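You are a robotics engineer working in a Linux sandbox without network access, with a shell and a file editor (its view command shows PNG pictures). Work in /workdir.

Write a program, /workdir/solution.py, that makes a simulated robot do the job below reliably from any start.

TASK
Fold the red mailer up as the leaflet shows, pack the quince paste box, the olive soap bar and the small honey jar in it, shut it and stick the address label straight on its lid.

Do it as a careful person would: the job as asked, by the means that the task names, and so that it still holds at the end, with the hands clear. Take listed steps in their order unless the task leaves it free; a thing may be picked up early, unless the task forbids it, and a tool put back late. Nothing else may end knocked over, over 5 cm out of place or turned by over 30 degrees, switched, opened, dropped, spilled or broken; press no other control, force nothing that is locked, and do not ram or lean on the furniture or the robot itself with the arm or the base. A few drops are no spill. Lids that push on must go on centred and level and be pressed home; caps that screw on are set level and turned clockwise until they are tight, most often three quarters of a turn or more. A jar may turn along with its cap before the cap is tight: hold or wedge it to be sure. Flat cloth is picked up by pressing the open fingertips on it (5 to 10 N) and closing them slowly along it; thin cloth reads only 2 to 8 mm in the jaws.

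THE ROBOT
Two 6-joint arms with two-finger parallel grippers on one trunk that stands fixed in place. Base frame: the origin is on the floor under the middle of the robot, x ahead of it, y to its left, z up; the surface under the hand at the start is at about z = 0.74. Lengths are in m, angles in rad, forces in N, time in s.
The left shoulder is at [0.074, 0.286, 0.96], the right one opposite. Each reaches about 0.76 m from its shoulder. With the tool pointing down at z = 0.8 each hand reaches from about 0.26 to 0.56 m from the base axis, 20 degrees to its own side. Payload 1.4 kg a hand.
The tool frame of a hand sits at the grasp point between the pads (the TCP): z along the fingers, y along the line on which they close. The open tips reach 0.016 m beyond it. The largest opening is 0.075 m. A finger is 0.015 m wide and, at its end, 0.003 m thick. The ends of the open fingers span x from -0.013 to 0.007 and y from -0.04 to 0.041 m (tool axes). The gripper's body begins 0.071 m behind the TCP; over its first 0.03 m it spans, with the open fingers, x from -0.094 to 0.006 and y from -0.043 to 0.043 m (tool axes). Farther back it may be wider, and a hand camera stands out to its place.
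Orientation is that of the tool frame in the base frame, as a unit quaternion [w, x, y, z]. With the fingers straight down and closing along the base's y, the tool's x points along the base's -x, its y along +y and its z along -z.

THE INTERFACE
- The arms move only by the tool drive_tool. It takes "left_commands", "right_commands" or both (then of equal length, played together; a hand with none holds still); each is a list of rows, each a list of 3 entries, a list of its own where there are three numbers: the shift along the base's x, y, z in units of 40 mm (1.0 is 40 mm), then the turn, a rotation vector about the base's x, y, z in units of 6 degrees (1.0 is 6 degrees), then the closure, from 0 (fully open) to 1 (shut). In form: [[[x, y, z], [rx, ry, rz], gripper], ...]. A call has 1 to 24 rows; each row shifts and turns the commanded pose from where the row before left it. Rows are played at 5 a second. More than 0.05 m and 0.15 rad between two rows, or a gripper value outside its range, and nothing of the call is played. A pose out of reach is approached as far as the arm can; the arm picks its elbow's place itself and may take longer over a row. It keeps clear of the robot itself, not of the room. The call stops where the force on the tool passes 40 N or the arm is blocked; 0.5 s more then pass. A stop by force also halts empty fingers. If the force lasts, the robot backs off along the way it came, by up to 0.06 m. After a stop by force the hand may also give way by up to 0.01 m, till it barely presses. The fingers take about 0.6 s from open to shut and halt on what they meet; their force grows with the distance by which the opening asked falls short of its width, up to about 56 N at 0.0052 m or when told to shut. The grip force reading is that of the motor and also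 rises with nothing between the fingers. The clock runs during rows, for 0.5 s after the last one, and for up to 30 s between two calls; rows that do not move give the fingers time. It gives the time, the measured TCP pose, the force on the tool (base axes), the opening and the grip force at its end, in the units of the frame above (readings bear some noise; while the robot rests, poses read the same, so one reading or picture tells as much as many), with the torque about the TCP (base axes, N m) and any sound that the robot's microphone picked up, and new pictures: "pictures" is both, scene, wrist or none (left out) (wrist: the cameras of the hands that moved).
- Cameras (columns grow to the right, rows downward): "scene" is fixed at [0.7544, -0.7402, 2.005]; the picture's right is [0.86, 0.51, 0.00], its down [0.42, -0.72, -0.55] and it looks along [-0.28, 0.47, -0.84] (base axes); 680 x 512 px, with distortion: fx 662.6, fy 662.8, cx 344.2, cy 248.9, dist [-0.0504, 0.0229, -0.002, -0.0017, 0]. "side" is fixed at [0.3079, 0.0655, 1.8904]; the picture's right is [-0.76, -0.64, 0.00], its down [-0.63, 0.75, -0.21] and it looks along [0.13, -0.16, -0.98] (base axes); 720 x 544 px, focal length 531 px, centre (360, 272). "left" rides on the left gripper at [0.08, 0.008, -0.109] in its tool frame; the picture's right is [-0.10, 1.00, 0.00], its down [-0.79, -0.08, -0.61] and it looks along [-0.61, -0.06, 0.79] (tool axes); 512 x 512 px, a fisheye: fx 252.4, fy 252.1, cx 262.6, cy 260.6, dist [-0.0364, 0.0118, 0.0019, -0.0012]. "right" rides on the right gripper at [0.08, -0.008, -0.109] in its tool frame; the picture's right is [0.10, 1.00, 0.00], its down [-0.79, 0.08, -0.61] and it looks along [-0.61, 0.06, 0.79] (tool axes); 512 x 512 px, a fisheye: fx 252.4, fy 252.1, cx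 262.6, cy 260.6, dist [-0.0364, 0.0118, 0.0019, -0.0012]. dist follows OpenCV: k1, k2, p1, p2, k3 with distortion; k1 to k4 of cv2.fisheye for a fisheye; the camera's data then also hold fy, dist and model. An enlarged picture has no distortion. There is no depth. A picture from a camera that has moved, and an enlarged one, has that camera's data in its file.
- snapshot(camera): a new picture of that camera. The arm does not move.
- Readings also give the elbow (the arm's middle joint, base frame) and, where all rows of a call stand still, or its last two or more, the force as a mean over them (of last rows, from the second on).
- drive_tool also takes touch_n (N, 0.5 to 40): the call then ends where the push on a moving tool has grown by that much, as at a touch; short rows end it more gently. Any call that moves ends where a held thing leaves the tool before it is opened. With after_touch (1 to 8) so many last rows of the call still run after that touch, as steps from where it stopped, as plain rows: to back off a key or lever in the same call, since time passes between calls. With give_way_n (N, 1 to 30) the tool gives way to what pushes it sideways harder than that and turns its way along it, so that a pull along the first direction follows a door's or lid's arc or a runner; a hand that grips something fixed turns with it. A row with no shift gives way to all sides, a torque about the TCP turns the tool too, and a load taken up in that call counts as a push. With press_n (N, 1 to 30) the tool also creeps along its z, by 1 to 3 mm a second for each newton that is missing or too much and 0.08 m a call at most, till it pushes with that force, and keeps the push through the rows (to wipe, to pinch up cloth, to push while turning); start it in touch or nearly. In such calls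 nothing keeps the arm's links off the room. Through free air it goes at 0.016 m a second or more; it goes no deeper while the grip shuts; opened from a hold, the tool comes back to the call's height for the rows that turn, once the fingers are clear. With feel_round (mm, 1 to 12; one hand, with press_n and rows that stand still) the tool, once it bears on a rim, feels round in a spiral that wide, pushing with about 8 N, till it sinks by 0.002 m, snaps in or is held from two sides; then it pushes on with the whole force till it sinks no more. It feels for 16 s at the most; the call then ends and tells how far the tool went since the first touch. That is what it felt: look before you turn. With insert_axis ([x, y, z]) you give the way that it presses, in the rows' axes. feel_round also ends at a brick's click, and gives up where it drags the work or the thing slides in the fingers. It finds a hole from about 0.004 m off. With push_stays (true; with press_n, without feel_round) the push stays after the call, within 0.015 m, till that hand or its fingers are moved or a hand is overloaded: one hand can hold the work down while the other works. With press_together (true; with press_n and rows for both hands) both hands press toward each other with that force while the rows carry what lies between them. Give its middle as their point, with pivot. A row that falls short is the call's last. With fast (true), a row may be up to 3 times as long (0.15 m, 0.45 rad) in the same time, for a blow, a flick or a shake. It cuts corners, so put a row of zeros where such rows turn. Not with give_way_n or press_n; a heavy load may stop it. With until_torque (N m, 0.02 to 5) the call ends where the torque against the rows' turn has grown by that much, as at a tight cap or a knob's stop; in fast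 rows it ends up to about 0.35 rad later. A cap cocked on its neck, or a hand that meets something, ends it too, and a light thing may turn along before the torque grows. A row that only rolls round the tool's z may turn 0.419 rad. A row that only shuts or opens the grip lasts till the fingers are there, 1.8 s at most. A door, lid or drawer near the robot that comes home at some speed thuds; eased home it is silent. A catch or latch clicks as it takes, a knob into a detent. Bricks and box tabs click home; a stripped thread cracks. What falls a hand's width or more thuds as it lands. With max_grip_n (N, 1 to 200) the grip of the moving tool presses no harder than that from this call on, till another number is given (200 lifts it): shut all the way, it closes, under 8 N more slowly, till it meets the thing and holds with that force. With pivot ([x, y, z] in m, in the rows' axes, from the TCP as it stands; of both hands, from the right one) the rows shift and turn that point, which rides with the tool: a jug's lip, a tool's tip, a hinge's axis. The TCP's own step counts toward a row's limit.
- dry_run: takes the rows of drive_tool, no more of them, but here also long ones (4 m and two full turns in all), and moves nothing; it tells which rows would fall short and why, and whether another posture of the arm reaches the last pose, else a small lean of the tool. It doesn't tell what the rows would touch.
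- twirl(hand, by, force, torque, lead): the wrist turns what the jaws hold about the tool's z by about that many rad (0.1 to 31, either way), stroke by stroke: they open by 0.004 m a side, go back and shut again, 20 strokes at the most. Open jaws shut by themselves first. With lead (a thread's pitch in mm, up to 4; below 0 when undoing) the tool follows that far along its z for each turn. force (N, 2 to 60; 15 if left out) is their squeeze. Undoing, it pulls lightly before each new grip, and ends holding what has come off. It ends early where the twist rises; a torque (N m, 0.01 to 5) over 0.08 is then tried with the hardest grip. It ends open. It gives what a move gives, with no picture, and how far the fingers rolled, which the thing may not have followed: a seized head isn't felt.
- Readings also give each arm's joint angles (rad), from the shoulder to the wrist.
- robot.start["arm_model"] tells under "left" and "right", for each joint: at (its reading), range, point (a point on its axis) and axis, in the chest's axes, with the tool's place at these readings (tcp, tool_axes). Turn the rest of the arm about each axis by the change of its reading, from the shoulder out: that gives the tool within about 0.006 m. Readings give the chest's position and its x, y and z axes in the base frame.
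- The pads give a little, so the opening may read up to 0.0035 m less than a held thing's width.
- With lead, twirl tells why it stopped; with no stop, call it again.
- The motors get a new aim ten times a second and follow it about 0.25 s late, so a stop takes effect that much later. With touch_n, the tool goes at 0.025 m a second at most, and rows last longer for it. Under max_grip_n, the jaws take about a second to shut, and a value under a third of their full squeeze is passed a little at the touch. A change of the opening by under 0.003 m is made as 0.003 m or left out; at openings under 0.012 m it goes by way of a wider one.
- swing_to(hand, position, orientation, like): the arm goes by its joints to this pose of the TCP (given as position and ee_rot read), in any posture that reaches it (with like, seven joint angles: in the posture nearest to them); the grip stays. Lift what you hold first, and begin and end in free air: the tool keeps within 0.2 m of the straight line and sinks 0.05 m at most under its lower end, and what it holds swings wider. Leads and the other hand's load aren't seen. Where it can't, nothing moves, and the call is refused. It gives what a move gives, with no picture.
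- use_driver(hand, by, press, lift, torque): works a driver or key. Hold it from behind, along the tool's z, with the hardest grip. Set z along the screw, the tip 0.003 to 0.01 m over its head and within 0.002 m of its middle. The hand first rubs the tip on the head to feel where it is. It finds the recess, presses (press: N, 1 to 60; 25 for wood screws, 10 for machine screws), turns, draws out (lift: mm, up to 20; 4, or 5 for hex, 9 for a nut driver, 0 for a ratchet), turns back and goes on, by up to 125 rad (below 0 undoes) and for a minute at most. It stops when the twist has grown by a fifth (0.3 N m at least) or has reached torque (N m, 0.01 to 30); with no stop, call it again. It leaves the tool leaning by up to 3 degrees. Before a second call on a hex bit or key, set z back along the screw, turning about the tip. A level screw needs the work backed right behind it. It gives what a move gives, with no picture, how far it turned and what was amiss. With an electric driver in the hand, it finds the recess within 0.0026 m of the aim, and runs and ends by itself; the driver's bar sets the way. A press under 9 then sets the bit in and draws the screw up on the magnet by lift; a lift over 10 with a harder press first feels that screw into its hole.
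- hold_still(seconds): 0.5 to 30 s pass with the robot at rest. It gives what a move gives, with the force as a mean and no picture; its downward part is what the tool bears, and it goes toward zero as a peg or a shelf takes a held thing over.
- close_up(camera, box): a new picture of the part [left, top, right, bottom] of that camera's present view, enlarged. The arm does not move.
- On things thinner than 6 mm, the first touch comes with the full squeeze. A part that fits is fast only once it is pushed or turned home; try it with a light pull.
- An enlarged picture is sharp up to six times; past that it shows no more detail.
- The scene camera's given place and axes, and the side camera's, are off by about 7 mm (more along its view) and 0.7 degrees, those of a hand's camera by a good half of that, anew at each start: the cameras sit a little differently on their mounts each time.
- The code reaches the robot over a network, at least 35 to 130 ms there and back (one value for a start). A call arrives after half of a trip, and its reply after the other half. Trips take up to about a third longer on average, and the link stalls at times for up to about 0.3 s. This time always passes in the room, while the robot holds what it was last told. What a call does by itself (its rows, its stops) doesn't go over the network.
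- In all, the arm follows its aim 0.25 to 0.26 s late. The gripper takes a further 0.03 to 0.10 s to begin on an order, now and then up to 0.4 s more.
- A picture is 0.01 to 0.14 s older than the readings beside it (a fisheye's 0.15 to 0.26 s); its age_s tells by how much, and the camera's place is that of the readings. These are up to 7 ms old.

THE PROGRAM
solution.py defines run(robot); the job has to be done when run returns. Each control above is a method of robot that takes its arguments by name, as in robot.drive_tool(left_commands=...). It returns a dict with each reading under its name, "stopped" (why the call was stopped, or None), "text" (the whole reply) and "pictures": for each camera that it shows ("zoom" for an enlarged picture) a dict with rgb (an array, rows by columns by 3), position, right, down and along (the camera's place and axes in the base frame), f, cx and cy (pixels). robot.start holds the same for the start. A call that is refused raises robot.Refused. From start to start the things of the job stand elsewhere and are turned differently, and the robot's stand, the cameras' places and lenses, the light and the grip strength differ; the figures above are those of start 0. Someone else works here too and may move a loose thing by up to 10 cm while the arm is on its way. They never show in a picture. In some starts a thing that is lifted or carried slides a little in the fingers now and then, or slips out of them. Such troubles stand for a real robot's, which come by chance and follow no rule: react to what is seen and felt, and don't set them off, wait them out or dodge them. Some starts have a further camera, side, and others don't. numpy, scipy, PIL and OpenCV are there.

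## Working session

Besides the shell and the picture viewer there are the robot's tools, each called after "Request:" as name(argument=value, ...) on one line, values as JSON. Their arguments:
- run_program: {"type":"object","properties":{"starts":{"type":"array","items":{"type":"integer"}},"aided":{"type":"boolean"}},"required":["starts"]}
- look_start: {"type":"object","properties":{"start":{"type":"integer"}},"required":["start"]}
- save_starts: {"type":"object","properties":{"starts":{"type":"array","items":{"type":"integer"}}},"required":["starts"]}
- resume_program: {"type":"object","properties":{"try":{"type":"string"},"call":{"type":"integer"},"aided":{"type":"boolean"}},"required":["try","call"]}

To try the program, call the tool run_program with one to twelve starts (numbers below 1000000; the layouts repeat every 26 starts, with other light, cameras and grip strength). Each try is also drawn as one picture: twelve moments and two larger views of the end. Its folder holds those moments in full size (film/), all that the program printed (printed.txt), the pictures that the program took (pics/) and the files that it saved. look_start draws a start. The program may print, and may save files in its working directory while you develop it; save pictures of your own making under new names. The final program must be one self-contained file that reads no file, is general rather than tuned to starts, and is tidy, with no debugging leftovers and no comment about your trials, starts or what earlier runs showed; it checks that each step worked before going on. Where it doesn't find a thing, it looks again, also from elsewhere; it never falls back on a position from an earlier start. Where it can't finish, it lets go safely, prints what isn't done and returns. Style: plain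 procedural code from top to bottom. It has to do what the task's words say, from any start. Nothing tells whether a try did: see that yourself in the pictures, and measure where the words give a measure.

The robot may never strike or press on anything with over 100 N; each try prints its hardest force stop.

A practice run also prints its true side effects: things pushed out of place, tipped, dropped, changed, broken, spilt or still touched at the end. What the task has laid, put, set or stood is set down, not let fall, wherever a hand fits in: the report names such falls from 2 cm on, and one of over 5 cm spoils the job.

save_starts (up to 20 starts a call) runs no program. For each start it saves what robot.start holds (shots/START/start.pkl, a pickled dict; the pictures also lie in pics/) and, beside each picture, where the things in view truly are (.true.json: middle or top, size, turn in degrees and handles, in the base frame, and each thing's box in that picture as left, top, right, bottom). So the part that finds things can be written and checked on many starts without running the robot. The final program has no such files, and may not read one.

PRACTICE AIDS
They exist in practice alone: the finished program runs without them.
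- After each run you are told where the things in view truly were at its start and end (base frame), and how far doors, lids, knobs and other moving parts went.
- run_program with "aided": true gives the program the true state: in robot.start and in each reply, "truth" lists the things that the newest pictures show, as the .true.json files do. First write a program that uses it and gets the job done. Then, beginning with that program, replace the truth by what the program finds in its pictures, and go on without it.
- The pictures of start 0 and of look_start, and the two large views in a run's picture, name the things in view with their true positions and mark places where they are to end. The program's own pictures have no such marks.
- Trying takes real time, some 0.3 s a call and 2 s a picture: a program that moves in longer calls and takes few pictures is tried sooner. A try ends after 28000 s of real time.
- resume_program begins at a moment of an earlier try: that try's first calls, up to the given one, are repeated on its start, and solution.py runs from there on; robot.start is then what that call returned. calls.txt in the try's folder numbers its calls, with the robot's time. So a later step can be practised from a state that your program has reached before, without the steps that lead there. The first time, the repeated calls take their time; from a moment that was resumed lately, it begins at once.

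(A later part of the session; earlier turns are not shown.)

View /workdir/runs/114_start5206/film.png

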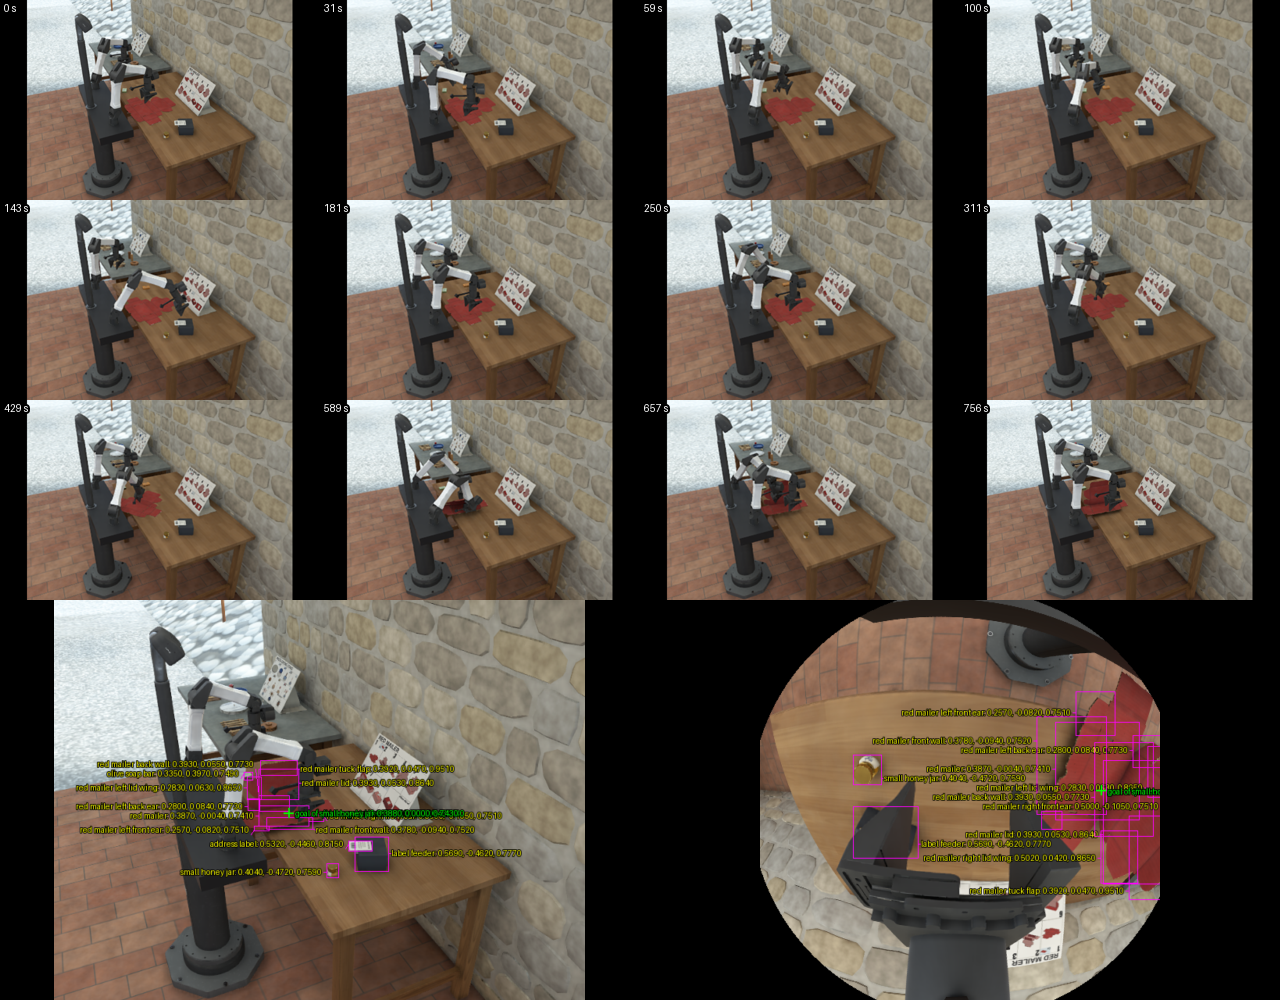

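View /workdir/runs/114_start5211/film.png

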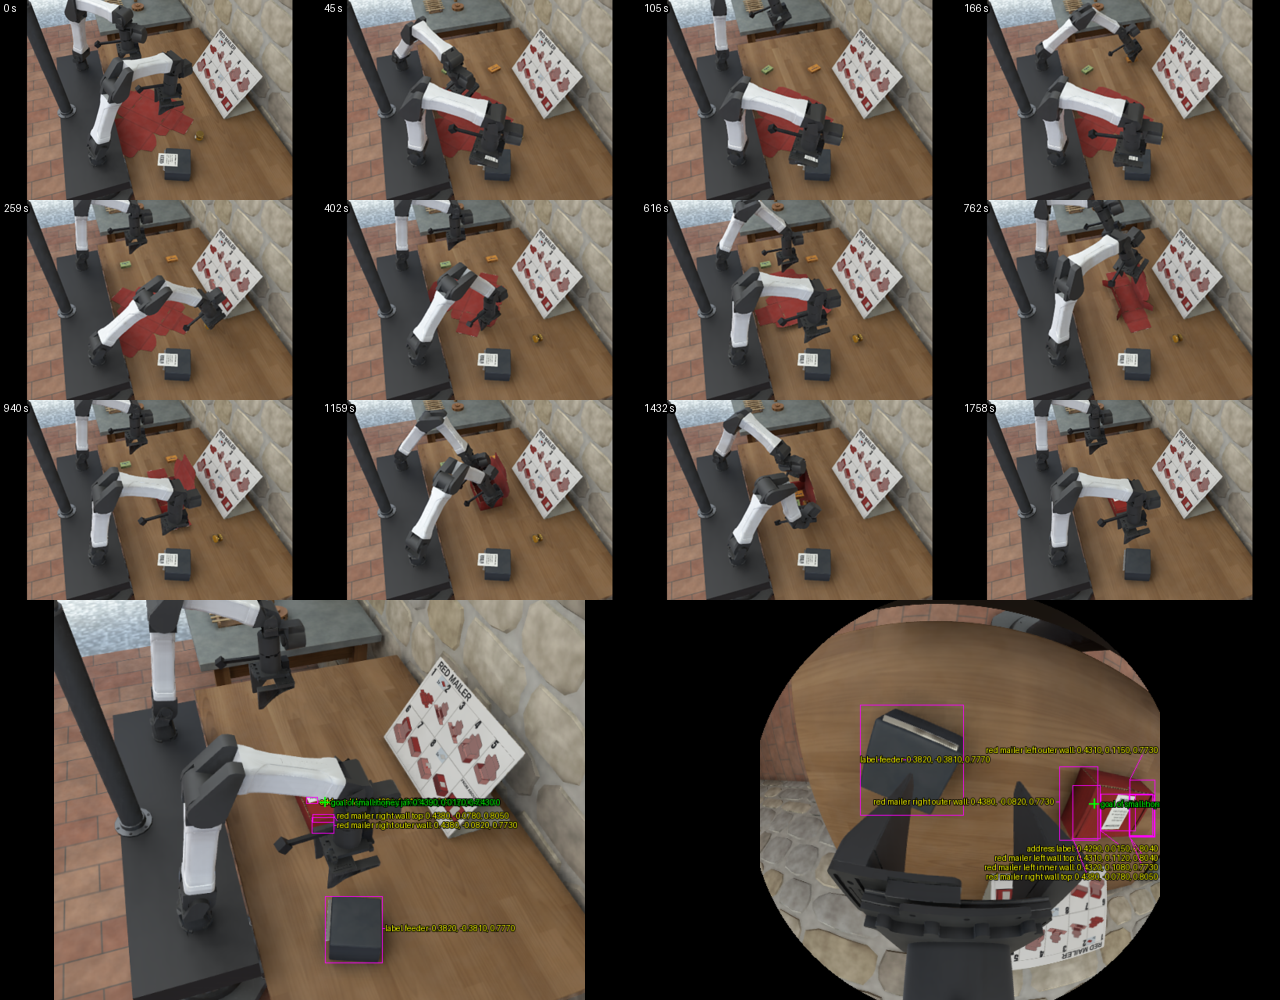

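```bash
cd /workdir && ls runs/114_start5206 && ls runs/114_start5206/pics | tail -40 | tr '\n' ' ' && grep -n -i "stop\|force" runs/114_start5206/calls.txt | head -20; sed -n 1,215p src/e_fold.py
```

```text
calls.txt
film
film.png
pics
printed.txt
solution.py
340_left.json 340_left.png 342_right.json 342_right.png 354_left.json 354_left.png 356_right.json 356_right.png 377_left.json 377_left.png 379_right.json 379_right.png 395_left.json 395_left.png 397_right.json 397_right.png 416_left.json 416_left.png 418_right.json 418_right.png 445_left.json 445_left.png 447_right.json 447_right.png 467_left.json 467_left.png 469_right.json 469_right.png 486_left.json 486_left.png 488_right.json 488_right.png 505_left.json 505_left.png 507_right.json 507_right.png 526_left.json 526_left.png 528_right.json 528_right.png 

# ---------------------------------------------------------------- keeping track of the mailer

def angle(name):
    return S['mailer'][SLOT[name]]


def lookout(hand):
    """The way point from which a hand looks at the mailer, clear of the other arm."""
    R, middle = down(35 * OUT[hand], 25), spot(*MIDDLE / 2)
    for aside in 0.2, 0.24, 0.28, 0.32:
        eye = vec(np.clip(middle[0] - 0.17, 0.22, 0.33), np.clip(middle[1], -0.05, 0.15) - aside * OUT[hand], 1.09)
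        point = way_point(eye - R @ (EYE - TIP), R, 0)
        if not S['holder'] or clearance(hand, reach(hand, point['p'], R)) > 0.05:
            break
    return point


def measure_mailer(views, expected, slots, wide=False):
    """Fits the mailer's state to views, first by its outline and then by its edges. The creases in slots may have any angle."""
    steps = np.r_[0.02, 0.02, 5, [8.0 * (slot in slots) for slot in SLOT.values()]]
    spread = np.r_[0.01, 0.01, 3, [10 if slot in slots else 4 if abs(expected[slot]) > 3 else 0.5 for slot in SLOT.values()]]
    outline = outline_score(views)
    score = lambda state: outline(state) - len(views) * np.abs(state - expected)[3:].sum() / 2
    shifts = [(x, y, yaw) for x in (-0.07, 0, 0.07) for y in (-0.07, 0, 0.07) for yaw in (-25, 0, 25)] if wide else [(0, 0, 0)]
    state = max((climb(score, np.r_[expected[:3] + shift, expected[3:]], steps * (np.arange(len(steps)) < 3), 2) for shift in shifts),
                key=lambda result: result[1])[0]
    fit = None
    for _ in range(2):
        before = state
        for group in [[slot] for slot in slots] + [pair for pair in CHAINS if wide and set(pair) <= set(slots)]:
            trials = np.array(list(product(*(np.r_[state[slot], expected[slot], -45:125:15] for slot in group))))
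            states = np.tile(state, (len(trials), 1))
            states[:, group] = trials
            state = max(states, key=score)
        if fit is None or np.abs(state - before).max() > 12:
            fit = fit_mailer(views, climb(score, state, steps, 3)[0], spread)
            state, outline = fit['state'], outline_score(fit['views'])
    return fit


def observe(expected=None, upset=False, closer=None):
    """Looks at the mailer with the free hands. expected tells the creases that were worked on, and their likely angles."""
    hands = ['left'] if S['carried'] else [hand for hand in HANDS if hand != S['holder']]
    state = S['mailer'].copy()
    slots = [SLOT[name] for name in expected or {}]
    state[slots] = list((expected or {}).values())
    for wide in upset, True, True:
        views = []
        for points in [closer] * bool(closer) + [{hand: lookout(hand) for hand in hands}]:
            go_to(points, rest=2)
            views += [photograph(hand) for hand in points]
        fit = measure_mailer(views, np.r_[search_blank(views)[:3], state[3:]] if wide and angle('back') < 45 else state, slots, wide)
        stow(*hands)
        if fit['fitting'] > 40 * len(hands) and fit['share'] > 0.55:
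            S['mailer'] = fit['state']
            return
        slots = [slot for slot in SLOT.values() if abs(state[slot]) > 3 or slot in slots] if wide else slots
    raise Trouble('the mailer is not in the shape that it should have')


def withdraw(hand):
    """Lets go, but not of the label, draws the hand back the way that it points and puts it away."""
    p, R = tip(hand), pose(hand)[1]
    opening = min(75, width(hand) / MM + 15 * (width(hand) > 0.001))
    follow({hand: [way_point(p, R, None if S['carried'] == LABEL else closure(opening), 0 * Z)]}, rest=3, max_grip_n=200)
    if hand == 'left' and angle('back') > 45 and wrap(S['mailer'][2]) > -45 and (p - spot(0, 60)) @ way(0, 1) < 0:
        follow({hand: round_the_lid()[::-1][int(p[2] > 0.88):]}, speed=0.18, rest=0)
    else:
        for point in p - 0.06 * R[:, 2], vec(*(p - 0.08 * R[:, 2])[:2], 0.97):
            if p[2] < 0.96 and margin(hand, point, R) > 1:
                move(hand, point, rest=0)
    stow(hand)


def back_off():
    """Puts back what is carried and takes the hands away from the work: the holding one last, unless it bars the other's way."""
    hands = sorted(HANDS, key=lambda hand: hand == S['holder'])
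    for _ in range(8):
        try:
            if S['carried'] in GOODS:
                put_back()
            while hands:
                withdraw(hands[0])
                hands.pop(0)
            S['holder'] = None
            return
        except Balked:
            hands.reverse()
    raise Trouble('the hands do not come free')


def persist(what, done, step, *arguments, creases=(), tries=4):
    """Repeats a step, which works on these creases, till it shows to be done."""
    for _ in range(tries):
        if done():
            return
        try:
            step(*arguments)
        except Balked:
            back_off()
            observe({name: angle(name) for name in creases}, upset=True)
    if not done():
        raise Trouble(what)


# ---------------------------------------------------------------- laying the flat blank ready

# Points of the blank's rim (mm) at which a finger can push it round, with the way into the card there.
CATCHES = [((205, -56.2), (0, 1)), ((180, -57.7), (0, 1)), ((128, 158), (-0.82, 0.57)), ((140.3, 195), (-1, 0)), ((82, 266), (-1, 0)),
           ((-180, 57.7), (0, -1)), ((-205, 56.2), (0, -1)), ((-151.5, -88), (1, 0)), ((112, -121), (0, 1))]


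def stroke(hand, point, inward, spin, pinned):
    """As much of the way of a finger that pushes the blank round its middle as the arm can go, and its worth.

    The finger scrapes the table, where it would dig in if it went away from its arm."""
    pivot, path, worth = spot(*MIDDLE), [], 0
    holder = reach(OTHER[hand], pivot, *outward(OTHER[hand], pivot, 30))
    ahead = np.sign(spin) * cross(Z, point - pivot)
    for degrees in np.linspace(0, spin, int(abs(spin) / 7) + 2) if (point - 0.02 * inward)[0] > 0.345 else ():
        p, onward = pivot + about(Z, degrees) @ (point - 0.004 * inward - pivot), about(Z, degrees) @ unit(ahead)
        R, at = outward(hand, p)
        q, drawn = reach(hand, p, R, at), -onward[:2] @ heading(azimuth(hand, p))
        if p[0] < 0.27 or distance(hand, p) > 0.63 or q is None or drawn < -0.3:
            break
        if pinned and (holder is None or clearance(hand, q, holder) < 0.025):
            break
        path.append(way_point(p, R, 1, (4 + 3 * drawn) * onward - (4 + 2 * drawn) * Z, at))
        worth += (ahead @ inward) * (1 + 0.8 * R[2, 0]) * (degrees != 0)
    return worth, hand, path, inward


def turn_blank(spin, pinned):
    """One hand pushes the blank's rim round; the other pins its middle, or it drifts."""
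    pivot, mirror = spot(*MIDDLE), vec(np.sign(spin), 1, 1)
    spin = np.sign(spin) * min(abs(spin), 70 if pinned else 18)
    worth, hand, path, inward = max((stroke(hand, spot(*vec(*point, 0) * mirror), way(*vec(*inward, 0) * mirror), spin, pinned)
                                     for hand in HANDS for point, inward in CATCHES), key=lambda option: option[0])
    if not worth:
        if pinned:
            return turn_blank(spin, False)
        raise Trouble('the blank cannot be turned')
    R, at = outward(OTHER[hand], pivot, 30)
    if pinned:
        press_on(OTHER[hand], pivot + 0.003 * Z, R, 2, at)
    press_on(hand, path[0]['p'] - 0.024 * inward, path[0]['R'], 3, path[0]['at'])
    follow({hand: path}, speed=0.08)
    follow({hand: [way_point(tip(hand) + 0.01 * Z, push=0 * Z), way_point(tip(hand) + 0.07 * Z)]}, rest=0)
    if pinned:
        follow({OTHER[hand]: [way_point(push=0 * Z, at=at), way_point(pivot + 0.07 * Z, at=at)]}, rest=0)
    S['mailer'][2] += 0.85 * wrap(bearing(path[-1]['p'] - pivot) - bearing(path[0]['p'] - pivot))
    S['mailer'][:2] += (pivot - spot(*MIDDLE))[:2]


def blank_offset():
    """How far the blank's middle has to move, and how far the blank has to turn."""
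    return vec(*S['stages']['flat'], TABLE) + MIDDLE * MM - spot(*MIDDLE), wrap(-S['mailer'][2])


def blank_ready(slack):
    shift, spin = blank_offset()
    return np.linalg.norm(shift) < 0.015 * slack and abs(spin) < 6 * slack


def move_blank():
    shift, spin = blank_offset()
    if np.linalg.norm(shift) > 0.03 or abs(spin) < 6:
        shift *= min(1, 0.12 / np.linalg.norm(shift))
        slide('left' if spot(*MIDDLE)[1] + shift[1] / 2 > 0 else 'right', spot(*MIDDLE) + 0.003 * Z, shift)
        S['mailer'][:2] += shift[:2]
    else:
        stuck, S['spin'] = abs(spin - S['spin']) < min(8, abs(spin) / 2), spin
        turn_blank(spin, not stuck)
    observe()


# ---------------------------------------------------------------- the front and back walls

def lift_edge(hand, hinge, out, length, R):
    """Gives a flat flap a first bend: one finger pins its crease, the other takes its edge and rolls it up."""
    side, axis, opening = np.sign(R[:, 1] @ out), cross(out, Z), length + 0.01
    inner = corner(np.degrees(np.arcsin(-R[2, 0]))) - side * (opening / 2 + 0.0015) * Y
    pin = hinge - 0.0065 * out + 0.003 * Z
    travel(hand, pin + 0.05 * Z, about(axis, -2.3) @ R, closure(opening / MM), inner)
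    move(hand, pin + 0.008 * Z, at=inner, speed=0.1)
    settle(hand)
    follow({hand: [way_point(pin, at=inner), way_point(push=-20 * Z, at=inner + side * 0.008 * Y)]}, speed=0.04)
    inner = inner + side * 0.0025 * Y
    move(hand, pin, grip=1, at=inner, rest=3, max_grip_n=9)
    caught = width(hand) > length - 0.012
    if caught:
        follow({hand: [way_point(pin, about(axis, degrees) @ R, push=-20 * Z, at=inner) for degrees in (10, 25, 38)]})
        caught = width(hand) > length - 0.012
        follow({hand: [way_point(pin, about(axis, 16) @ R, push=-20 * Z, at=inner)]}, speed=0.15, rest=0)
    move(hand, pin + 0.002 * Z, push=0 * Z, at=inner)
    follow({hand: [way_point(grip=0, at=inner), way_point(pin + 0.02 * Z, at=inner), way_point(pin + 0.06 * Z, R, at=inner)]},
           max_grip_n=200, rest=0)
    return caught


def on_wall(end, x, radius, degrees, roll, moment=0.0):
    """The fingers on the outside of the back (end 1) or front (end -1) wall, so far from its crease."""
    c, s = heading(degrees)
    p = spot(x, end * (61.5 + radius * c + 4.5 * s), max(4, 1.5 + radius * s - 4.5 * c))
    return way_point(p, held(0, 0, -end * roll), 1, way(0, -end * s, c) * moment / (radius * MM))


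def overbend(hand, end, x, roll, top):
    """Presses a wall far past upright and keeps it there, so that it springs back to upright."""
    degrees = top - 6
    for _ in range(6):
        follow({hand: [on_wall(end, x, 52, degrees, roll, 0.75)]}, speed=0.08, rest=5)
        off = tip(hand) - spot(x, end * 61.5, 1.5)
```

```bash
cd /workdir && sed -n 215,300p src/e_fold.py; head -5 runs/114_start5206/calls.txt | cut -c1-250; sed -n '395,530p' runs/114_start5206/calls.txt | cut -c1-130 | awk '{printf "%s | ", $0} NR%2==0 {print ""}' | head -80
```

```text
        off = tip(hand) - spot(x, end * 61.5, 1.5)
        now = bearing((off @ way(0, end), off[2])) + np.degrees(0.0045 / np.hypot(off @ way(0, end), off[2]))
        degrees = min(degrees + 0.7 * max(0, top - now % 360), top + 25)


def under_tuck(back, lid, tuck, depth, roll, push=0.0):
    """The fingers under the tuck flap, so far in from its edge, with the creases up to there at these angles."""
    normal = heading(back + lid + tuck + 90)
    y, z = (61.5, 1.5) + 63 * heading(back) + 119.7 * heading(back + lid) + (55.7 - depth) * heading(back + lid + tuck) - 4.5 * normal
    return way_point(spot(0, y, max(z, 4)), held(0, 0, -roll), 1, way(0, *normal) * push)


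def bend_front():
    caught = lift_edge('right', spot(-30, -61.5), way(0, -1), 0.063, held(0, 22))
    observe({'front': 16 * caught})


def bend_tuck():
    caught = lift_edge('left', spot(0, 244.3), way(0, 1), 0.0557, held(0))
    observe({'tuck': 14 * caught})


def prepare_blank():
    """Keeps the flat blank near its place, and gives the flaps at its two ends a first bend."""
    if not blank_ready(1 + (angle('front') > 5)):
        move_blank()
    elif angle('front') < 10:
        bend_front()
    else:
        bend_tuck()


def raise_back_wall():
    """The right hand holds the base; the left lifts the lid by the tuck flap, then gets at the wall under it."""
    wall = lambda *values: on_wall(1, 0, *values)
    press_on('right', spot(0, -42, 5), held(0, 0, 52), 16)
    if angle('back') < 20:
        travel('left', spot(0, 315, 50), held(0, 0, -45), 1)
        follow({'left': [wall(250, 3, 45)]}, speed=0.15, rest=0)
        follow({'left': [wall(248, 0, 45), wall(230, 0, 45)]}, speed=0.05, rest=0)
        follow({'left': [under_tuck(*values) for values in ((5, 5, 20, 14, 52, 0.5), (15, 13, 22, 28, 60, 1), (35, 28, 20, 28, 60, 1.5),
                                                            (55, 43, 20, 28, 60, 2), (68, 53, 20, 28, 55, 2))]})
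        follow({'left': [under_tuck(55, 43, 20, 28, 60), under_tuck(35, 28, 20, 28, 65), under_tuck(20, 15, 18, 28, 65)]},
               speed=0.2, rest=0)
    else:
        travel('left', spot(0, 320, 60), held(0, 0, -65), 1)
    follow({'left': [wall(130, 16, 65)]}, speed=0.2, rest=0)
    follow({'left': [wall(52, *values) for values in ((18, 65), (40, 65, 0.15), (65, 60, 0.25), (90, 50, 0.35), (110, 42, 0.5),
                                                      (130, 35, 0.6))]}, speed=0.1, rest=0)
    overbend('left', 1, 0, 30, 166)
    follow({'left': [wall(52, 115, 40), wall(52, 90, 50), wall(52, 60, 60), wall(100, 40, 60),
                     way_point(spot(-40, 220, 110), held(0, 10, -45))]}, speed=0.15, rest=0)
    follow({'right': [way_point(push=0 * Z), way_point(spot(0, -42, 35)), way_point(spot(0, -110, 100))]}, rest=0)
    stow(*HANDS)
    observe({'back': 97, 'lid': -7, 'left back ear': -43, 'right back ear': -43})


def round_the_lid():
    """The left hand's way from behind the upright lid to over the base."""
    return [way_point(spot(-150, 170, 210), held(0, 25, -10), 1), way_point(spot(-150, -25, 210), held(0, 25, 10)),
            way_point(spot(-50, -25, 110))]


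def raise_front_wall():
    if angle('front') < 6:
        return bend_front()
    wall = lambda *values: on_wall(-1, 25, *values)
    follow({'left': round_the_lid() + [way_point(spot(-50, -20, 70))]}, speed=0.22, rest=0)
    press_on('left', spot(-50, 20, 3), held(0, 25, 12), 16, corner(25), 0.027)
    S['holder'] = 'left'
    travel('right', spot(25, -140, 50), held(0, 0, 45), 1)
    follow({'right': [wall(75, 10, 45)]}, speed=0.15, rest=0)
    follow({'right': [wall(73, 0, 45), wall(54, 0, 45)]}, speed=0.05, rest=0)
    follow({'right': [wall(52, *values) for values in ((20, 50, 0.1), (40, 55, 0.15), (65, 55, 0.25), (90, 55, 0.3), (110, 55, 0.4),
                                                       (130, 55, 0.45))]}, speed=0.1, rest=0)
    overbend('right', -1, 25, 50, 170)
    follow({'right': [wall(52, 120, 50), wall(52, 90, 50), wall(60, 60, 45), wall(100, 60, 45)]}, speed=0.15, rest=0)
    follow({'left': [way_point(push=0 * Z), way_point(spot(-50, 10, 25))] + round_the_lid()[::-1]}, speed=0.18, rest=0)
    S['holder'] = None
    stow(*HANDS)
    observe({'front': 96, 'left front ear': -44, 'right front ear': -44})


def lies_at(stage):
    return np.linalg.norm(S['mailer'][:2] - S['stages'][stage]) < 0.016 and abs(wrap(S['mailer'][2] + 90)) < 7

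1 1.9 s drive_tool
2 2.1 s snapshot
3 6.2 s drive_tool
4 7.4 s hold_still
5 7.5 s snapshot
395 609.3 s drive_tool | 396 612.2 s drive_tool | 
397 613.3 s hold_still | 398 613.4 s snapshot | 
399 614.6 s hold_still | 400 614.7 s snapshot | 
401 617.3 s drive_tool | 402 622.2 s drive_tool | 
403 623.2 s drive_tool | 404 624.2 s drive_tool | 
405 625.3 s drive_tool | 406 626.3 s drive_tool | 
407 628.4 s drive_tool | 408 629.2 s swing_to | 
409 630.7 s drive_tool | 410 634.8 s drive_tool | 
411 636.8 s drive_tool | 412 638.2 s drive_tool | 
413 639.6 s drive_tool | 414 640.4 s drive_tool | 
415 641.5 s drive_tool | 416 644.6 s drive_tool | 
417 645.8 s hold_still | 418 646.9 s hold_still | 
419 647.0 s snapshot | 420 648.2 s hold_still | 
421 648.3 s snapshot | 422 651.8 s drive_tool | 
423 656.6 s drive_tool | 424 657.6 s drive_tool | 
425 658.7 s drive_tool | 426 660.7 s drive_tool | 
427 661.6 s swing_to | 428 663.0 s drive_tool | 
429 667.1 s drive_tool | 430 669.1 s drive_tool | 
431 670.6 s drive_tool | 432 671.8 s drive_tool | 
433 672.7 s drive_tool | 434 673.7 s drive_tool | 
435 676.8 s drive_tool | 436 677.9 s hold_still | 
437 678.0 s snapshot | 438 679.2 s hold_still | 
439 679.3 s snapshot | 440 682.6 s drive_tool | 
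441 687.7 s drive_tool | 442 688.8 s drive_tool | 
443 689.8 s drive_tool | 444 691.9 s drive_tool | 
445 692.8 s swing_to | 446 694.2 s drive_tool | 
447 698.2 s drive_tool | 448 700.3 s drive_tool | 
449 701.7 s drive_tool | 450 703.0 s drive_tool | 
451 703.8 s drive_tool | 452 704.9 s drive_tool | 
453 707.9 s drive_tool | 454 709.1 s hold_still | 
455 709.2 s snapshot | 456 710.4 s hold_still | 
457 710.5 s snapshot | 458 713.9 s drive_tool | 
459 718.8 s drive_tool | 460 719.9 s drive_tool | 
461 721.0 s drive_tool | 462 722.0 s drive_tool | 
463 723.1 s drive_tool | 464 725.1 s drive_tool | 
465 726.0 s swing_to | 466 727.5 s drive_tool | 
467 731.5 s drive_tool | 468 733.5 s drive_tool | 
469 735.0 s drive_tool | 470 736.2 s drive_tool | 
471 737.0 s drive_tool | 472 738.1 s drive_tool | 
473 741.1 s drive_tool | 474 742.3 s hold_still | 
475 742.4 s snapshot | 476 743.6 s hold_still | 
477 743.7 s snapshot | 478 747.0 s drive_tool | 
479 748.4 s drive_tool | 480 749.7 s drive_tool | 
481 750.5 s drive_tool | 482 751.5 s drive_tool | 
483 752.9 s drive_tool | 484 754.2 s drive_tool | 
485 755.0 s drive_tool | 486 756.2 s drive_tool | 
```

```bash
cd /workdir && cat dev/mt.py; cat dev/har.py
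```

```text
import sys,glob
from PIL import Image
fs=[f for a in sys.argv[2:] for f in sorted(glob.glob('/workdir/runs/'+a+'.png'))]; n=min(4,len(fs)); s=int(sys.argv[1])
im=Image.new('RGB',(n*s,(len(fs)+n-1)//n*s))
for i,f in enumerate(fs): im.paste(Image.open(f).convert('RGB').resize((s,s),Image.LANCZOS),((i%n)*s,(i//n)*s))
im.save('/tmp/m.png'); print([f.split('/')[-1] for f in fs])
"""dev harness around prog.py"""
import pickle,time,sys,functools,traceback,glob,os,builtins
import numpy as np, cv2
import prog as P
from prog import *
np.set_printoptions(precision=1,suppress=True,linewidth=220)
SHORT=dict(zip(['front','back','left front ear','right front ear','left back ear','right back ear','left outer','left top','left inner','right outer','right top','right inner','lid','left wing','right wing','tuck'],'F B lf rf lb rb LO LT LI RO RT RI lid lw rw tk'.split()))
TRUE=dict(zip(SHORT,['front wall','back wall','left front ear','right front ear','left back ear','right back ear','left outer wall','left wall top','left inner wall','right outer wall','right wall top','right inner wall','lid','left lid wing','right lid wing','tuck flap']))
H={'shots':[],'log':[],'out':[]}
def print(*a,**k):
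    if H.get('live'): H['out'].append(' '.join(str(x) for x in a)); open('out.txt','w').write('\n'.join(H['out'])+'\n')
    else: builtins.print(*a,**k)
class Spy:
    def __init__(s,robot,n0=0): s._r=robot; s.n=n0; s.start=robot.start; s.Refused=robot.Refused; s.truth={}; s.t0=time.time(); s.note(robot.start)
    def note(s,r):
        for t in r.pop('truth',[]): s.truth[t['name'].replace('red mailer ','')]=dict(t,n=s.n)
    def __getattr__(s,k):
        f=getattr(s._r,k)
        def g(**a):
            r=f(**a); s.n+=1; s.note(r)
            if k=='snapshot': H['picture']=r['pictures'][a['camera']]
            if r.get('stopped'): print('  !! call',s.n,where(),r['stopped'][11:75],[r[h+'_ft_force'] for h in HANDS] if 'limit' in r['stopped'] else '')
            for line in r.get('text','').split('\n'):
                if 'out of reach' in line and k!='dry_run': print('  !! call',s.n,where(),line[:200])
                elif k in('drive_tool','hold_still') and not line.startswith(('left','right','chest','time','stopped','stops so')) and line.strip(): print('  ~~ call',s.n,where(),line[:100])
            if k=='drive_tool': H['log'].append((s.n,where(),r['time_s'],{h:(true_chain(S[h],np.array(r[h+'_joint angles'])[JOINTS])[0]-aimed(h)[0],r[h+'_gripper_width']) for h in HANDS},true_text(),r.get('left_joint angles'),r.get('right_joint angles'),{h:dict({k:np.copy(S[h][k]) for k in('aim','sent','way','trim','push','errors')},force=r[h+'_ft_force'],rows=a.get(h+'_commands')) for h in HANDS},r.get('stopped')))
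            return r
        return g
PLUMB={'g','send','follow','move','go_to','travel','settle','photograph','wrapped','<listcomp>','<dictcomp>','where','attempt','take_up_pose','<lambda>','shot'}
def where():
    fr=[f for f in traceback.extract_stack() if f.filename.endswith(('prog.py','solution.py')) and f.name not in PLUMB]
    return f'{fr[-1].name}:{fr[-1].lineno}' if fr else ''
def true_state():
    T=S['robot'].truth; m=T.get('red mailer'); x=np.full(19,np.nan)
    if not m: return x
    x[:3]=*m['centre'][:2],m['yaw']
    for k,v in TRUE.items():
        if v in T and T[v]['n']>=m['n']-1: x[SLOT[k]]=T[v]['now']
    return x
def angle_text(x): return ' '.join(f'{v}={x[SLOT[k]]:.0f}' for k,v in SHORT.items() if abs(x[SLOT[k]])>.5)
def true_text():
    x=true_state(); return '' if np.isnan(x[0]) else f'[{x[0]*1000:.0f} {x[1]*1000:.0f} {x[2]:.0f}] '+angle_text(x)
def ck(name):
    d={k:v for k,v in S.items() if k!='robot'}; d['n']=S['robot'].n; d['gauge']=H.get('gauge')
    d['stage']=name; pickle.dump(d,open(f'ck_{name}.pkl','wb')); print(f'== ck {name} call {d["n"]} t={S["reading"].get("time_s")} real={time.time()-S["robot"].t0:.0f}',flush=True)
def hook(name,after):
    f=getattr(P,name)
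    @functools.wraps(f)
    def wrapped(*a,**k):
        r=f(*a,**k); after(r,*a,**k); return r
    setattr(P,name,wrapped)
def keep(view,camera):
    H['shots'].append(dict(n=S['robot'].n,tag=where(),camera=camera,picture=H['picture'],gains=np.median(S['gains'][camera],0),meta={k:view[k] for k in('arm','q','way','mount','p','R') if k in view},truth=dict(S['robot'].truth),true=true_state(),belief=S.get('mailer',np.zeros(19)).copy(),arm={k:np.copy(S[camera][k]) for k in('aim','trim','way','sent','errors')} if camera in HANDS else None))
hook('photograph',keep)
def main(f,resume=None):
    def run(robot):
        H['shots'].clear(); H['log'].clear()
        if resume:
            d=pickle.load(open(resume,'rb')); S.clear(); S.update(d); H['gauge']=d.get('gauge'); S['robot']=Spy(robot,d['n'])
            if 'left_position' in robot.start: S['reading']={**S['reading'],**robot.start}
        else: P.begin(Spy(robot))
        try: f(S['robot'])
        except Exception as e: print(''.join(traceback.format_tb(e.__traceback__)[-3:]),repr(e))
        finally:
            pickle.dump(H['shots'],open('shots.pkl','wb')); pickle.dump(H['log'],open('log.pkl','wb')); ck('z')
    return run
def load_view(s):
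    v=new_view(s['picture'],s.get('gains',1.0)); v.update(s['meta']); return v

def to_belief(x):
    b,t=H['gauge']; dy=wrap(b[2]-t[2]); x=x.copy(); x[:2]=b[:2]+(about(Z,dy)@vec(*(x[:2]-t[:2]),0))[:2]; x[2]+=dy; return x
def caller():
    return '/'.join(f.name for f in traceback.extract_stack() if f.filename.endswith('prog.py') and f.name not in PLUMB|{'persist','carry_out','observe','measure_mailer'})[-40:]
def measured(fit,views,state,slots,wide=False):
    H['shots'][-1]['asked']=(len(views),state.copy(),list(slots),wide)
    t=true_state(); s=f'{S["robot"].n} {caller().split("/",1)[-1]} n{fit["fitting"]} {fit["share"]:.2f}'
    if np.isnan(t[0]) or H.get('gauge') is None: return print(s,f'<{fit["state"][0]*1000:.0f} {fit["state"][1]*1000:.0f} {fit["state"][2]:.0f}>',angle_text(fit['state']))
    t=to_belief(t); e=fit['state']-t; e[2]=wrap(e[2])
    print(s,f'e({e[0]*1000:.0f} {e[1]*1000:.0f} {e[2]:.1f})',' '.join(f'{v}{e[SLOT[k]]:+.0f}' for k,v in SHORT.items() if abs(e[SLOT[k]])>3.5),short_true())
    if H.get('crutch'):
        bad=np.abs(e)>np.r_[.008,.008,3,[7]*16]
        if bad.any() or fit['share']<=.55: print('   crutch'); fit['state']=np.where(np.isnan(t),state,t); fit['state'][2]=state[2]+wrap(t[2]-state[2]); fit['share']=1; fit['fitting']=200
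def short_true():
    x=true_state(); old=H.get('last',np.zeros(19)); ch=np.abs(x-old)>1.5; H['last']=np.where(ch,x,old)
    return f'[{x[0]*1000:.0f} {x[1]*1000:.0f} {x[2]:.0f}] '+' '.join(f'{v}={x[SLOT[k]]:.0f}' for k,v in SHORT.items() if ch[SLOT[k]])
hook('measure_mailer',measured)
def found(place,name):
    t=S['robot'].truth.get(name); s=f'{S["robot"].n} found {name[:6]} {place*[1000,1000,1]}'
    if t and H.get('gauge') is not None:
        e=place-to_belief(vec(*t['centre'][:2],t['yaw']+90*(name==LABEL))); s+=f' e({e[0]*1000:.0f} {e[1]*1000:.0f} {wrap(e[2],180)*(name!=JAR):.1f})'
    print(s)
hook('find',found)
def gauge(r,*a):
    t=true_state()
    if not np.isnan(t[0]): H['gauge']=S['mailer'][:3].copy(),t[:3]; print('gauge',(H['gauge'][0]-t[:3])*[1000,1000,1])
hook('calibrate',gauge)
def balk(s,*a): print('  balk',S['robot'].n,where(),*a); Exception.__init__(s,*a)
P.Balked.__init__=balk
hook('lift_edge',lambda r,*a:r or print('  edge missed'))
STAGES=[('cal',lambda:P.calibrate(9))]+[(k,lambda f=f:P.carry_out(getattr(P,f))) for k,f in dict(clear='clear_the_table',walls='raise_walls',ears='turn_in_ears',sides='lock_sides',packed='pack_goods',shut='shut_box',label='stick_label').items()]
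DEFAULTS=dict(clicks=0,label_tries=0,stuck=None,carried=None,gains={k:[np.ones(3)] for k in('left','right','scene')})
def lab():
    t=S['robot'].truth.get('address label'); return f"label {(np.array(t['centre'])*1000).round()} y{t['yaw']} t{t['tilt']} z{t['foot_top_z']} n{t['n']}" if t else ''
hook('fit_label',lambda r,*a:print(S['robot'].n,'offset',r,lab()))
hook('take_label',lambda r,*a:print(S['robot'].n,'took',a,width('right'),lab()))
hook('press_label',lambda r,*a:print(S['robot'].n,'stuck',S['stuck'],lab(),true_text()[:16]))
def staged(until='label',crutch=False,extra=None,at=None):
    def run(robot):
        H.update(shots=[],log=[],out=[],live=True,crutch=crutch,gauge=None); names=[k for k,_ in STAGES]; first=0
        if robot.start.get('time_s',0)>0:
            for f in ['/workdir/runs/'+at+'.pkl'] if at else sorted(glob.glob('/workdir/runs/*/ck_*.pkl'),reverse=True)[:600]:
                d=pickle.load(open(f,'rb'))
                if at: break
                if d.get('stage') in names and all(d['reading'].get(k)==robot.start.get(k) for k in('time_s','left_joint angles','right_joint angles')): break
            else: builtins.print('no checkpoint',robot.start.get('time_s')); return
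            S.clear(); S.update(DEFAULTS); S.update(d); H['gauge']=d['gauge']; S['robot']=Spy(robot,d['n']); S['reading']={**S['reading'],**robot.start}; first=names.index(d['stage'])+1; print('resumed',f)
        else: P.begin(Spy(robot))
        try:
            for k,f in STAGES[first:names.index(until)+1]: f(); ck(k)
            if extra: extra()
            builtins.print('done',until)
        except Exception as e:
            print('>'.join(f'{f.name}:{f.lineno}' for f in traceback.extract_tb(e.__traceback__)[2:]),repr(e)); builtins.print(repr(e))
        finally:
            pickle.dump(H['shots'],open('shots.pkl','wb')); pickle.dump(H['log'],open('log.pkl','wb')); ck('z')
    return run
def zoom(p,half,name,camera='scene'):
    v=new_view(S['robot'].start['pictures'][camera],1.0) if 'scene_view' not in H and camera in S['robot'].start.get('pictures',{}) else H.get('scene_view') or photograph(camera)
    H['scene_view']=v; c=project(v,p); h=half*v['f']/np.linalg.norm(p-v['p'])
    r=S['robot'].close_up(camera=camera,box=[int(c[0]-h),int(c[1]-h),int(c[0]+h),int(c[1]+h)]); cv2.imwrite(name+'.png',r['pictures']['zoom']['rgb'][:,:,::-1])
def shot(camera,name): cv2.imwrite(name+'.png',S['robot'].snapshot(camera=camera)['pictures'][camera]['rgb'][:,:,::-1])
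def at_call(run,n,f,**more):
    """resumes run after call n (the last call of a move) and runs f"""
    def go(robot):
        H.update(shots=[],log=[],out=[],live=True,crutch=False); D=f'/workdir/runs/{run}/'
        d=max((d for d in (pickle.load(open(g,'rb')) for g in glob.glob(D+'ck_*.pkl')) if d['n']<=n),key=lambda d:d['n'])
        S.clear(); S.update(DEFAULTS); S.update(d); H['gauge']=d['gauge']; S['robot']=Spy(robot,n); S['reading']={**S['reading'],**robot.start}
        for l in pickle.load(open(D+'log.pkl','rb')):
            if d['n']<l[0]<=n:
                for h in HANDS:
                    a=l[7][h]; S[h].update({k:a[k] for k in('aim','sent','way','trim','push','errors')})
                    if a['rows']: S[h]['grip']=a['rows'][-1][2]
        for h in HANDS: S[h]['goal']=true_chain(S[h],S[h]['aim'])[:2]; S[h]['twist']=cross(S[h]['goal'][1]@TIP,S[h]['push'])
        later=[s for s in pickle.load(open(D+'shots.pkl','rb')) if s['n']>n]
        if later: S['mailer']=later[0]['belief'].copy()
        S.update(more)
        try: f()
        except Exception as e: print('>'.join(f'{g.name}:{g.lineno}' for g in traceback.extract_tb(e.__traceback__)[1:]),repr(e)); builtins.print(repr(e))
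        finally: pickle.dump(H['shots'],open('shots.pkl','wb')); pickle.dump(H['log'],open('log.pkl','wb')); ck('z')
    return go
def fine(*keys): x=true_state(); return ' '.join(f'{v}={x[SLOT[k]]:.1f}' for k,v in SHORT.items() if v in keys)
def tips():
    x=true_state(); B,o=box_frame(*to_belief(x)[:3]); out=''
    for h in HANDS:
        R=B.T@pose(h)[1]; out+=f' {h[0]}{B.T@(tip(h)-o)*1000} w{width(h)*1000:.1f}'
    return out
def adopt(ckname,f,**more):
    """resumes a run without checkpoints, with the calibration of another run of that start"""
    def go(robot):
        H.update(shots=[],log=[],out=[],live=True,crutch=False)
        d=pickle.load(open(f'/workdir/runs/{ckname}.pkl','rb')); S.clear(); S.update(DEFAULTS); S.update(d); H['gauge']=d['gauge']; S['robot']=Spy(robot,0); S['reading']={**S['reading'],**robot.start}
        for h in HANDS: S[h].update(aim=joints(h),sent=joints(h),way=np.zeros(6),trim=np.zeros(6),push=0*Z,twist=0*Z,grip=closure(width(h)/MM)); S[h]['goal']=pose(h)
        S.update(more)
        try: f()
        except Exception as e: print('>'.join(f'{g.name}:{g.lineno}' for g in traceback.extract_tb(e.__traceback__)[1:]),repr(e)); builtins.print(repr(e))
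        finally: pickle.dump(H['shots'],open('shots.pkl','wb')); pickle.dump(H['log'],open('log.pkl','wb')); ck('z')
    return go
```

```bash
cd /workdir && python3 dev/mt.py 400 '114_start5206/pics/39[57]*' '114_start5206/pics/41[68]*' '114_start5206/pics/44[57]*' '114_start5206/pics/46[79]*'; ls runs/114_start5206/film; grep -n "def press_on" -A32 src/c_flat.py; grep -n "def touch_down" -A12 src/*.py; grep -n "def held" -A8 src/*.py;  grep -n "def spot" -A8 src/*.py
```

```text
['395_left.png', '397_right.png', '416_left.png', '418_right.png', '445_left.png', '447_right.png', '467_left.png', '469_right.png']
00_0s.png
01_31s.png
02_59s.png
03_100s.png
04_143s.png
05_181s.png
06_250s.png
07_311s.png
08_429s.png
09_589s.png
10_657s.png
11_756s.png
src/d_goods.py:209:def touch_down(p, press, at=TIP):
src/d_goods.py-210-    """Way points that land a point of the hand softly and then press with it."""
src/d_goods.py-211-    return [way_point(p + lift * Z, at=at) for lift in (0.02, 0.011, 0.005, 0)] + \
src/d_goods.py-212-           [way_point(push=-share * press * Z, at=at) for share in ((0.2, 0.5, 1) if press > 5 else (1,))]
src/d_goods.py-213-
src/d_goods.py-214-
src/d_goods.py-215-def press_on(hand, p, R, press, at=TIP, height=0.06):
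src/d_goods.py-216-    """Brings the shut fingers down on a point and keeps pressing."""
src/d_goods.py-217-    travel(hand, p + height * Z, R, 1, at)
src/d_goods.py-218-    move(hand, p + 0.02 * Z, at=at)
src/d_goods.py-219-    settle(hand, within=0.002)
src/d_goods.py-220-    follow({hand: touch_down(p, press, at)[1:]})
src/d_goods.py-221-
src/c_flat.py:23:def held(yaw=0.0, lean=0.0, roll=0.0):
src/c_flat.py-24-    return down(S['mailer'][2] + yaw, lean, roll)
src/c_flat.py-25-
src/c_flat.py-26-
src/c_flat.py-27-def gaze(target, R, far):
src/c_flat.py-28-    """The way point from which the hand's camera sees a target from so far, clear of the fingers."""
src/c_flat.py-29-    return way_point(target - R @ (far * unit(vec(-0.15, 0, 1)) + EYE - TIP), R, 0)
src/c_flat.py-30-
src/c_flat.py-31-
src/c_flat.py:13:def spot(x, y, z=0.0):
src/c_flat.py-14-    """A point of the mailer's frame (mm) in the base frame."""
src/c_flat.py-15-    B, origin = box_frame(*S['mailer'][:3])
src/c_flat.py-16-    return origin + B @ vec(x, y, z) * MM
src/c_flat.py-17-
src/c_flat.py-18-
src/c_flat.py-19-def way(x, y, z=0.0):
src/c_flat.py-20-    return about(Z, S['mailer'][2]) @ vec(x, y, z)
src/c_flat.py-21-
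```

View /tmp/m.png

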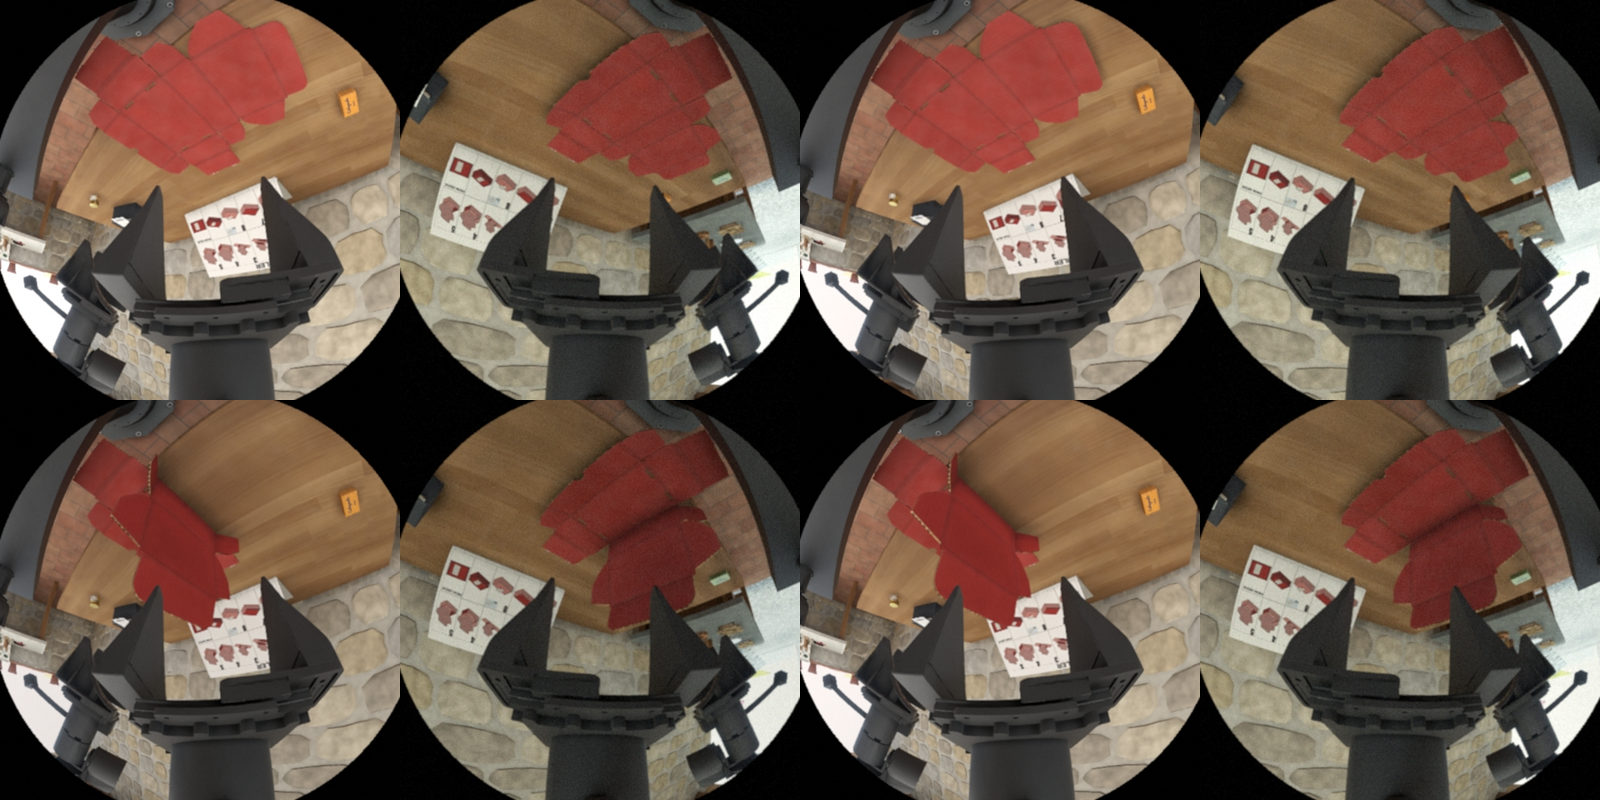

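```bash
cd /workdir && grep -n "def plan_stages" -B2 -A32 src/d_goods.py; sed -n 1,12p src/c_flat.py; grep -n "def begin" -A14 src/*.py; ls shots | head -30 | tr '\n' ' '; ls runs | grep "^113" | tr '\n' ' '
```

```text
20-
21-
22:def plan_stages():
23-    """Chooses for each stage where the mailer is to lie, clear of the label's feeder."""
24-    x, y, yaw = S['things'][LABEL]
25-    outline = np.vstack([along_outline(oblong(*(high - low)[:2]) + (low + high) / 2, 15)[0] for low, high in np.array(BLOCKS[LABEL])])
26-    outline = outline * MM @ about(Z, yaw).T + vec(x, y, 0)
27-    S['stages'] = {}
28-    for stage, (where, limit, *_) in ROOMS.items():
29-        where = vec(*where)
30-        while room_gap(stage, where, outline) < 0.02 and where[1] < limit:
31-            where[1] += 0.005
32-        S['stages'][stage] = where
33-
34-
35-def in_the_way(name, place, grown=0.0):
36-    return any(room_gap(stage, where, footprint(name, place, grown)) < 0.005 for stage, where in S['stages'].items())
37-
38-
39-def gap_to_others(name, points):
40-    """How near points come to the other things on the table."""
41-    gaps = [1.0]
42-    for other, (x, y, yaw) in S['things'].items():
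43-        local = (points - vec(x, y, TABLE)) @ about(Z, yaw) / MM
44-        for low, high in BLOCKS[other] if other != name else ():
45-            gaps.append(np.linalg.norm(np.maximum(np.maximum(low - local, local - high), 0), axis=1).min() * MM)
46-    return min(gaps)
47-
48-
49-def hand_points(point):
50-    """Points on the fingers, the body and the camera of a hand at a way point."""
51-    half, levels = 37.5 * (1 - point['grip']), vec(-71, -55, -40, 14)
52-    fingers = [(x, side * (half + np.interp(z, levels, (22, 20, 15, 3))), z) for z in range(-70, 15, 12)
53-               for x in np.linspace(np.interp(z, levels, (-100, -97, -60, -9)), 6, 4) for side in (-1, 1)]
54-    body = [(x, y, -71) for x in (-94, -44, 6) for y in (-60, 0, 60)]


# ---------------------------------------------------------------- learning the arms' errors from the flat blank

MIDDLE = vec(0, 55, 0)
JOINT_NOISE = vec(1, 1, 1, 2.5, 2.5, 2.5) * 1e-3


def box_frame(x, y, yaw):
    return about(Z, yaw), vec(x, y, TABLE)


src/c_flat.py:136:def begin(robot):
src/c_flat.py-137-    S.clear()
src/c_flat.py-138-    S.update(robot=robot, reading=robot.start, gains={}, rounds=[], places=[], things={}, edges={}, holder=None, carried=None, locked=[], packed=[],
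src/c_flat.py-139-             stuck=None, spin=0.0, clicks=0, label_tries=0)
src/c_flat.py-140-    for hand in HANDS:
src/c_flat.py-141-        S[hand] = new_arm(robot.start, hand)
0 1 10 11 12 13 14 15 16 17 18 19 2 3 4 5 6 7 8 9 113_start26 113_start27 113_start28 113_start30 113_start35 113_start36 113_start37 113_start38 113_start39 113_start40 113_start41 113_start42 
```

Request:
save_starts(starts=[5206])

```text
shots/5206: start.pkl, pics/000_scene.true.json, pics/000_right.true.json, pics/000_left.true.json, pics/000_side.true.json
```

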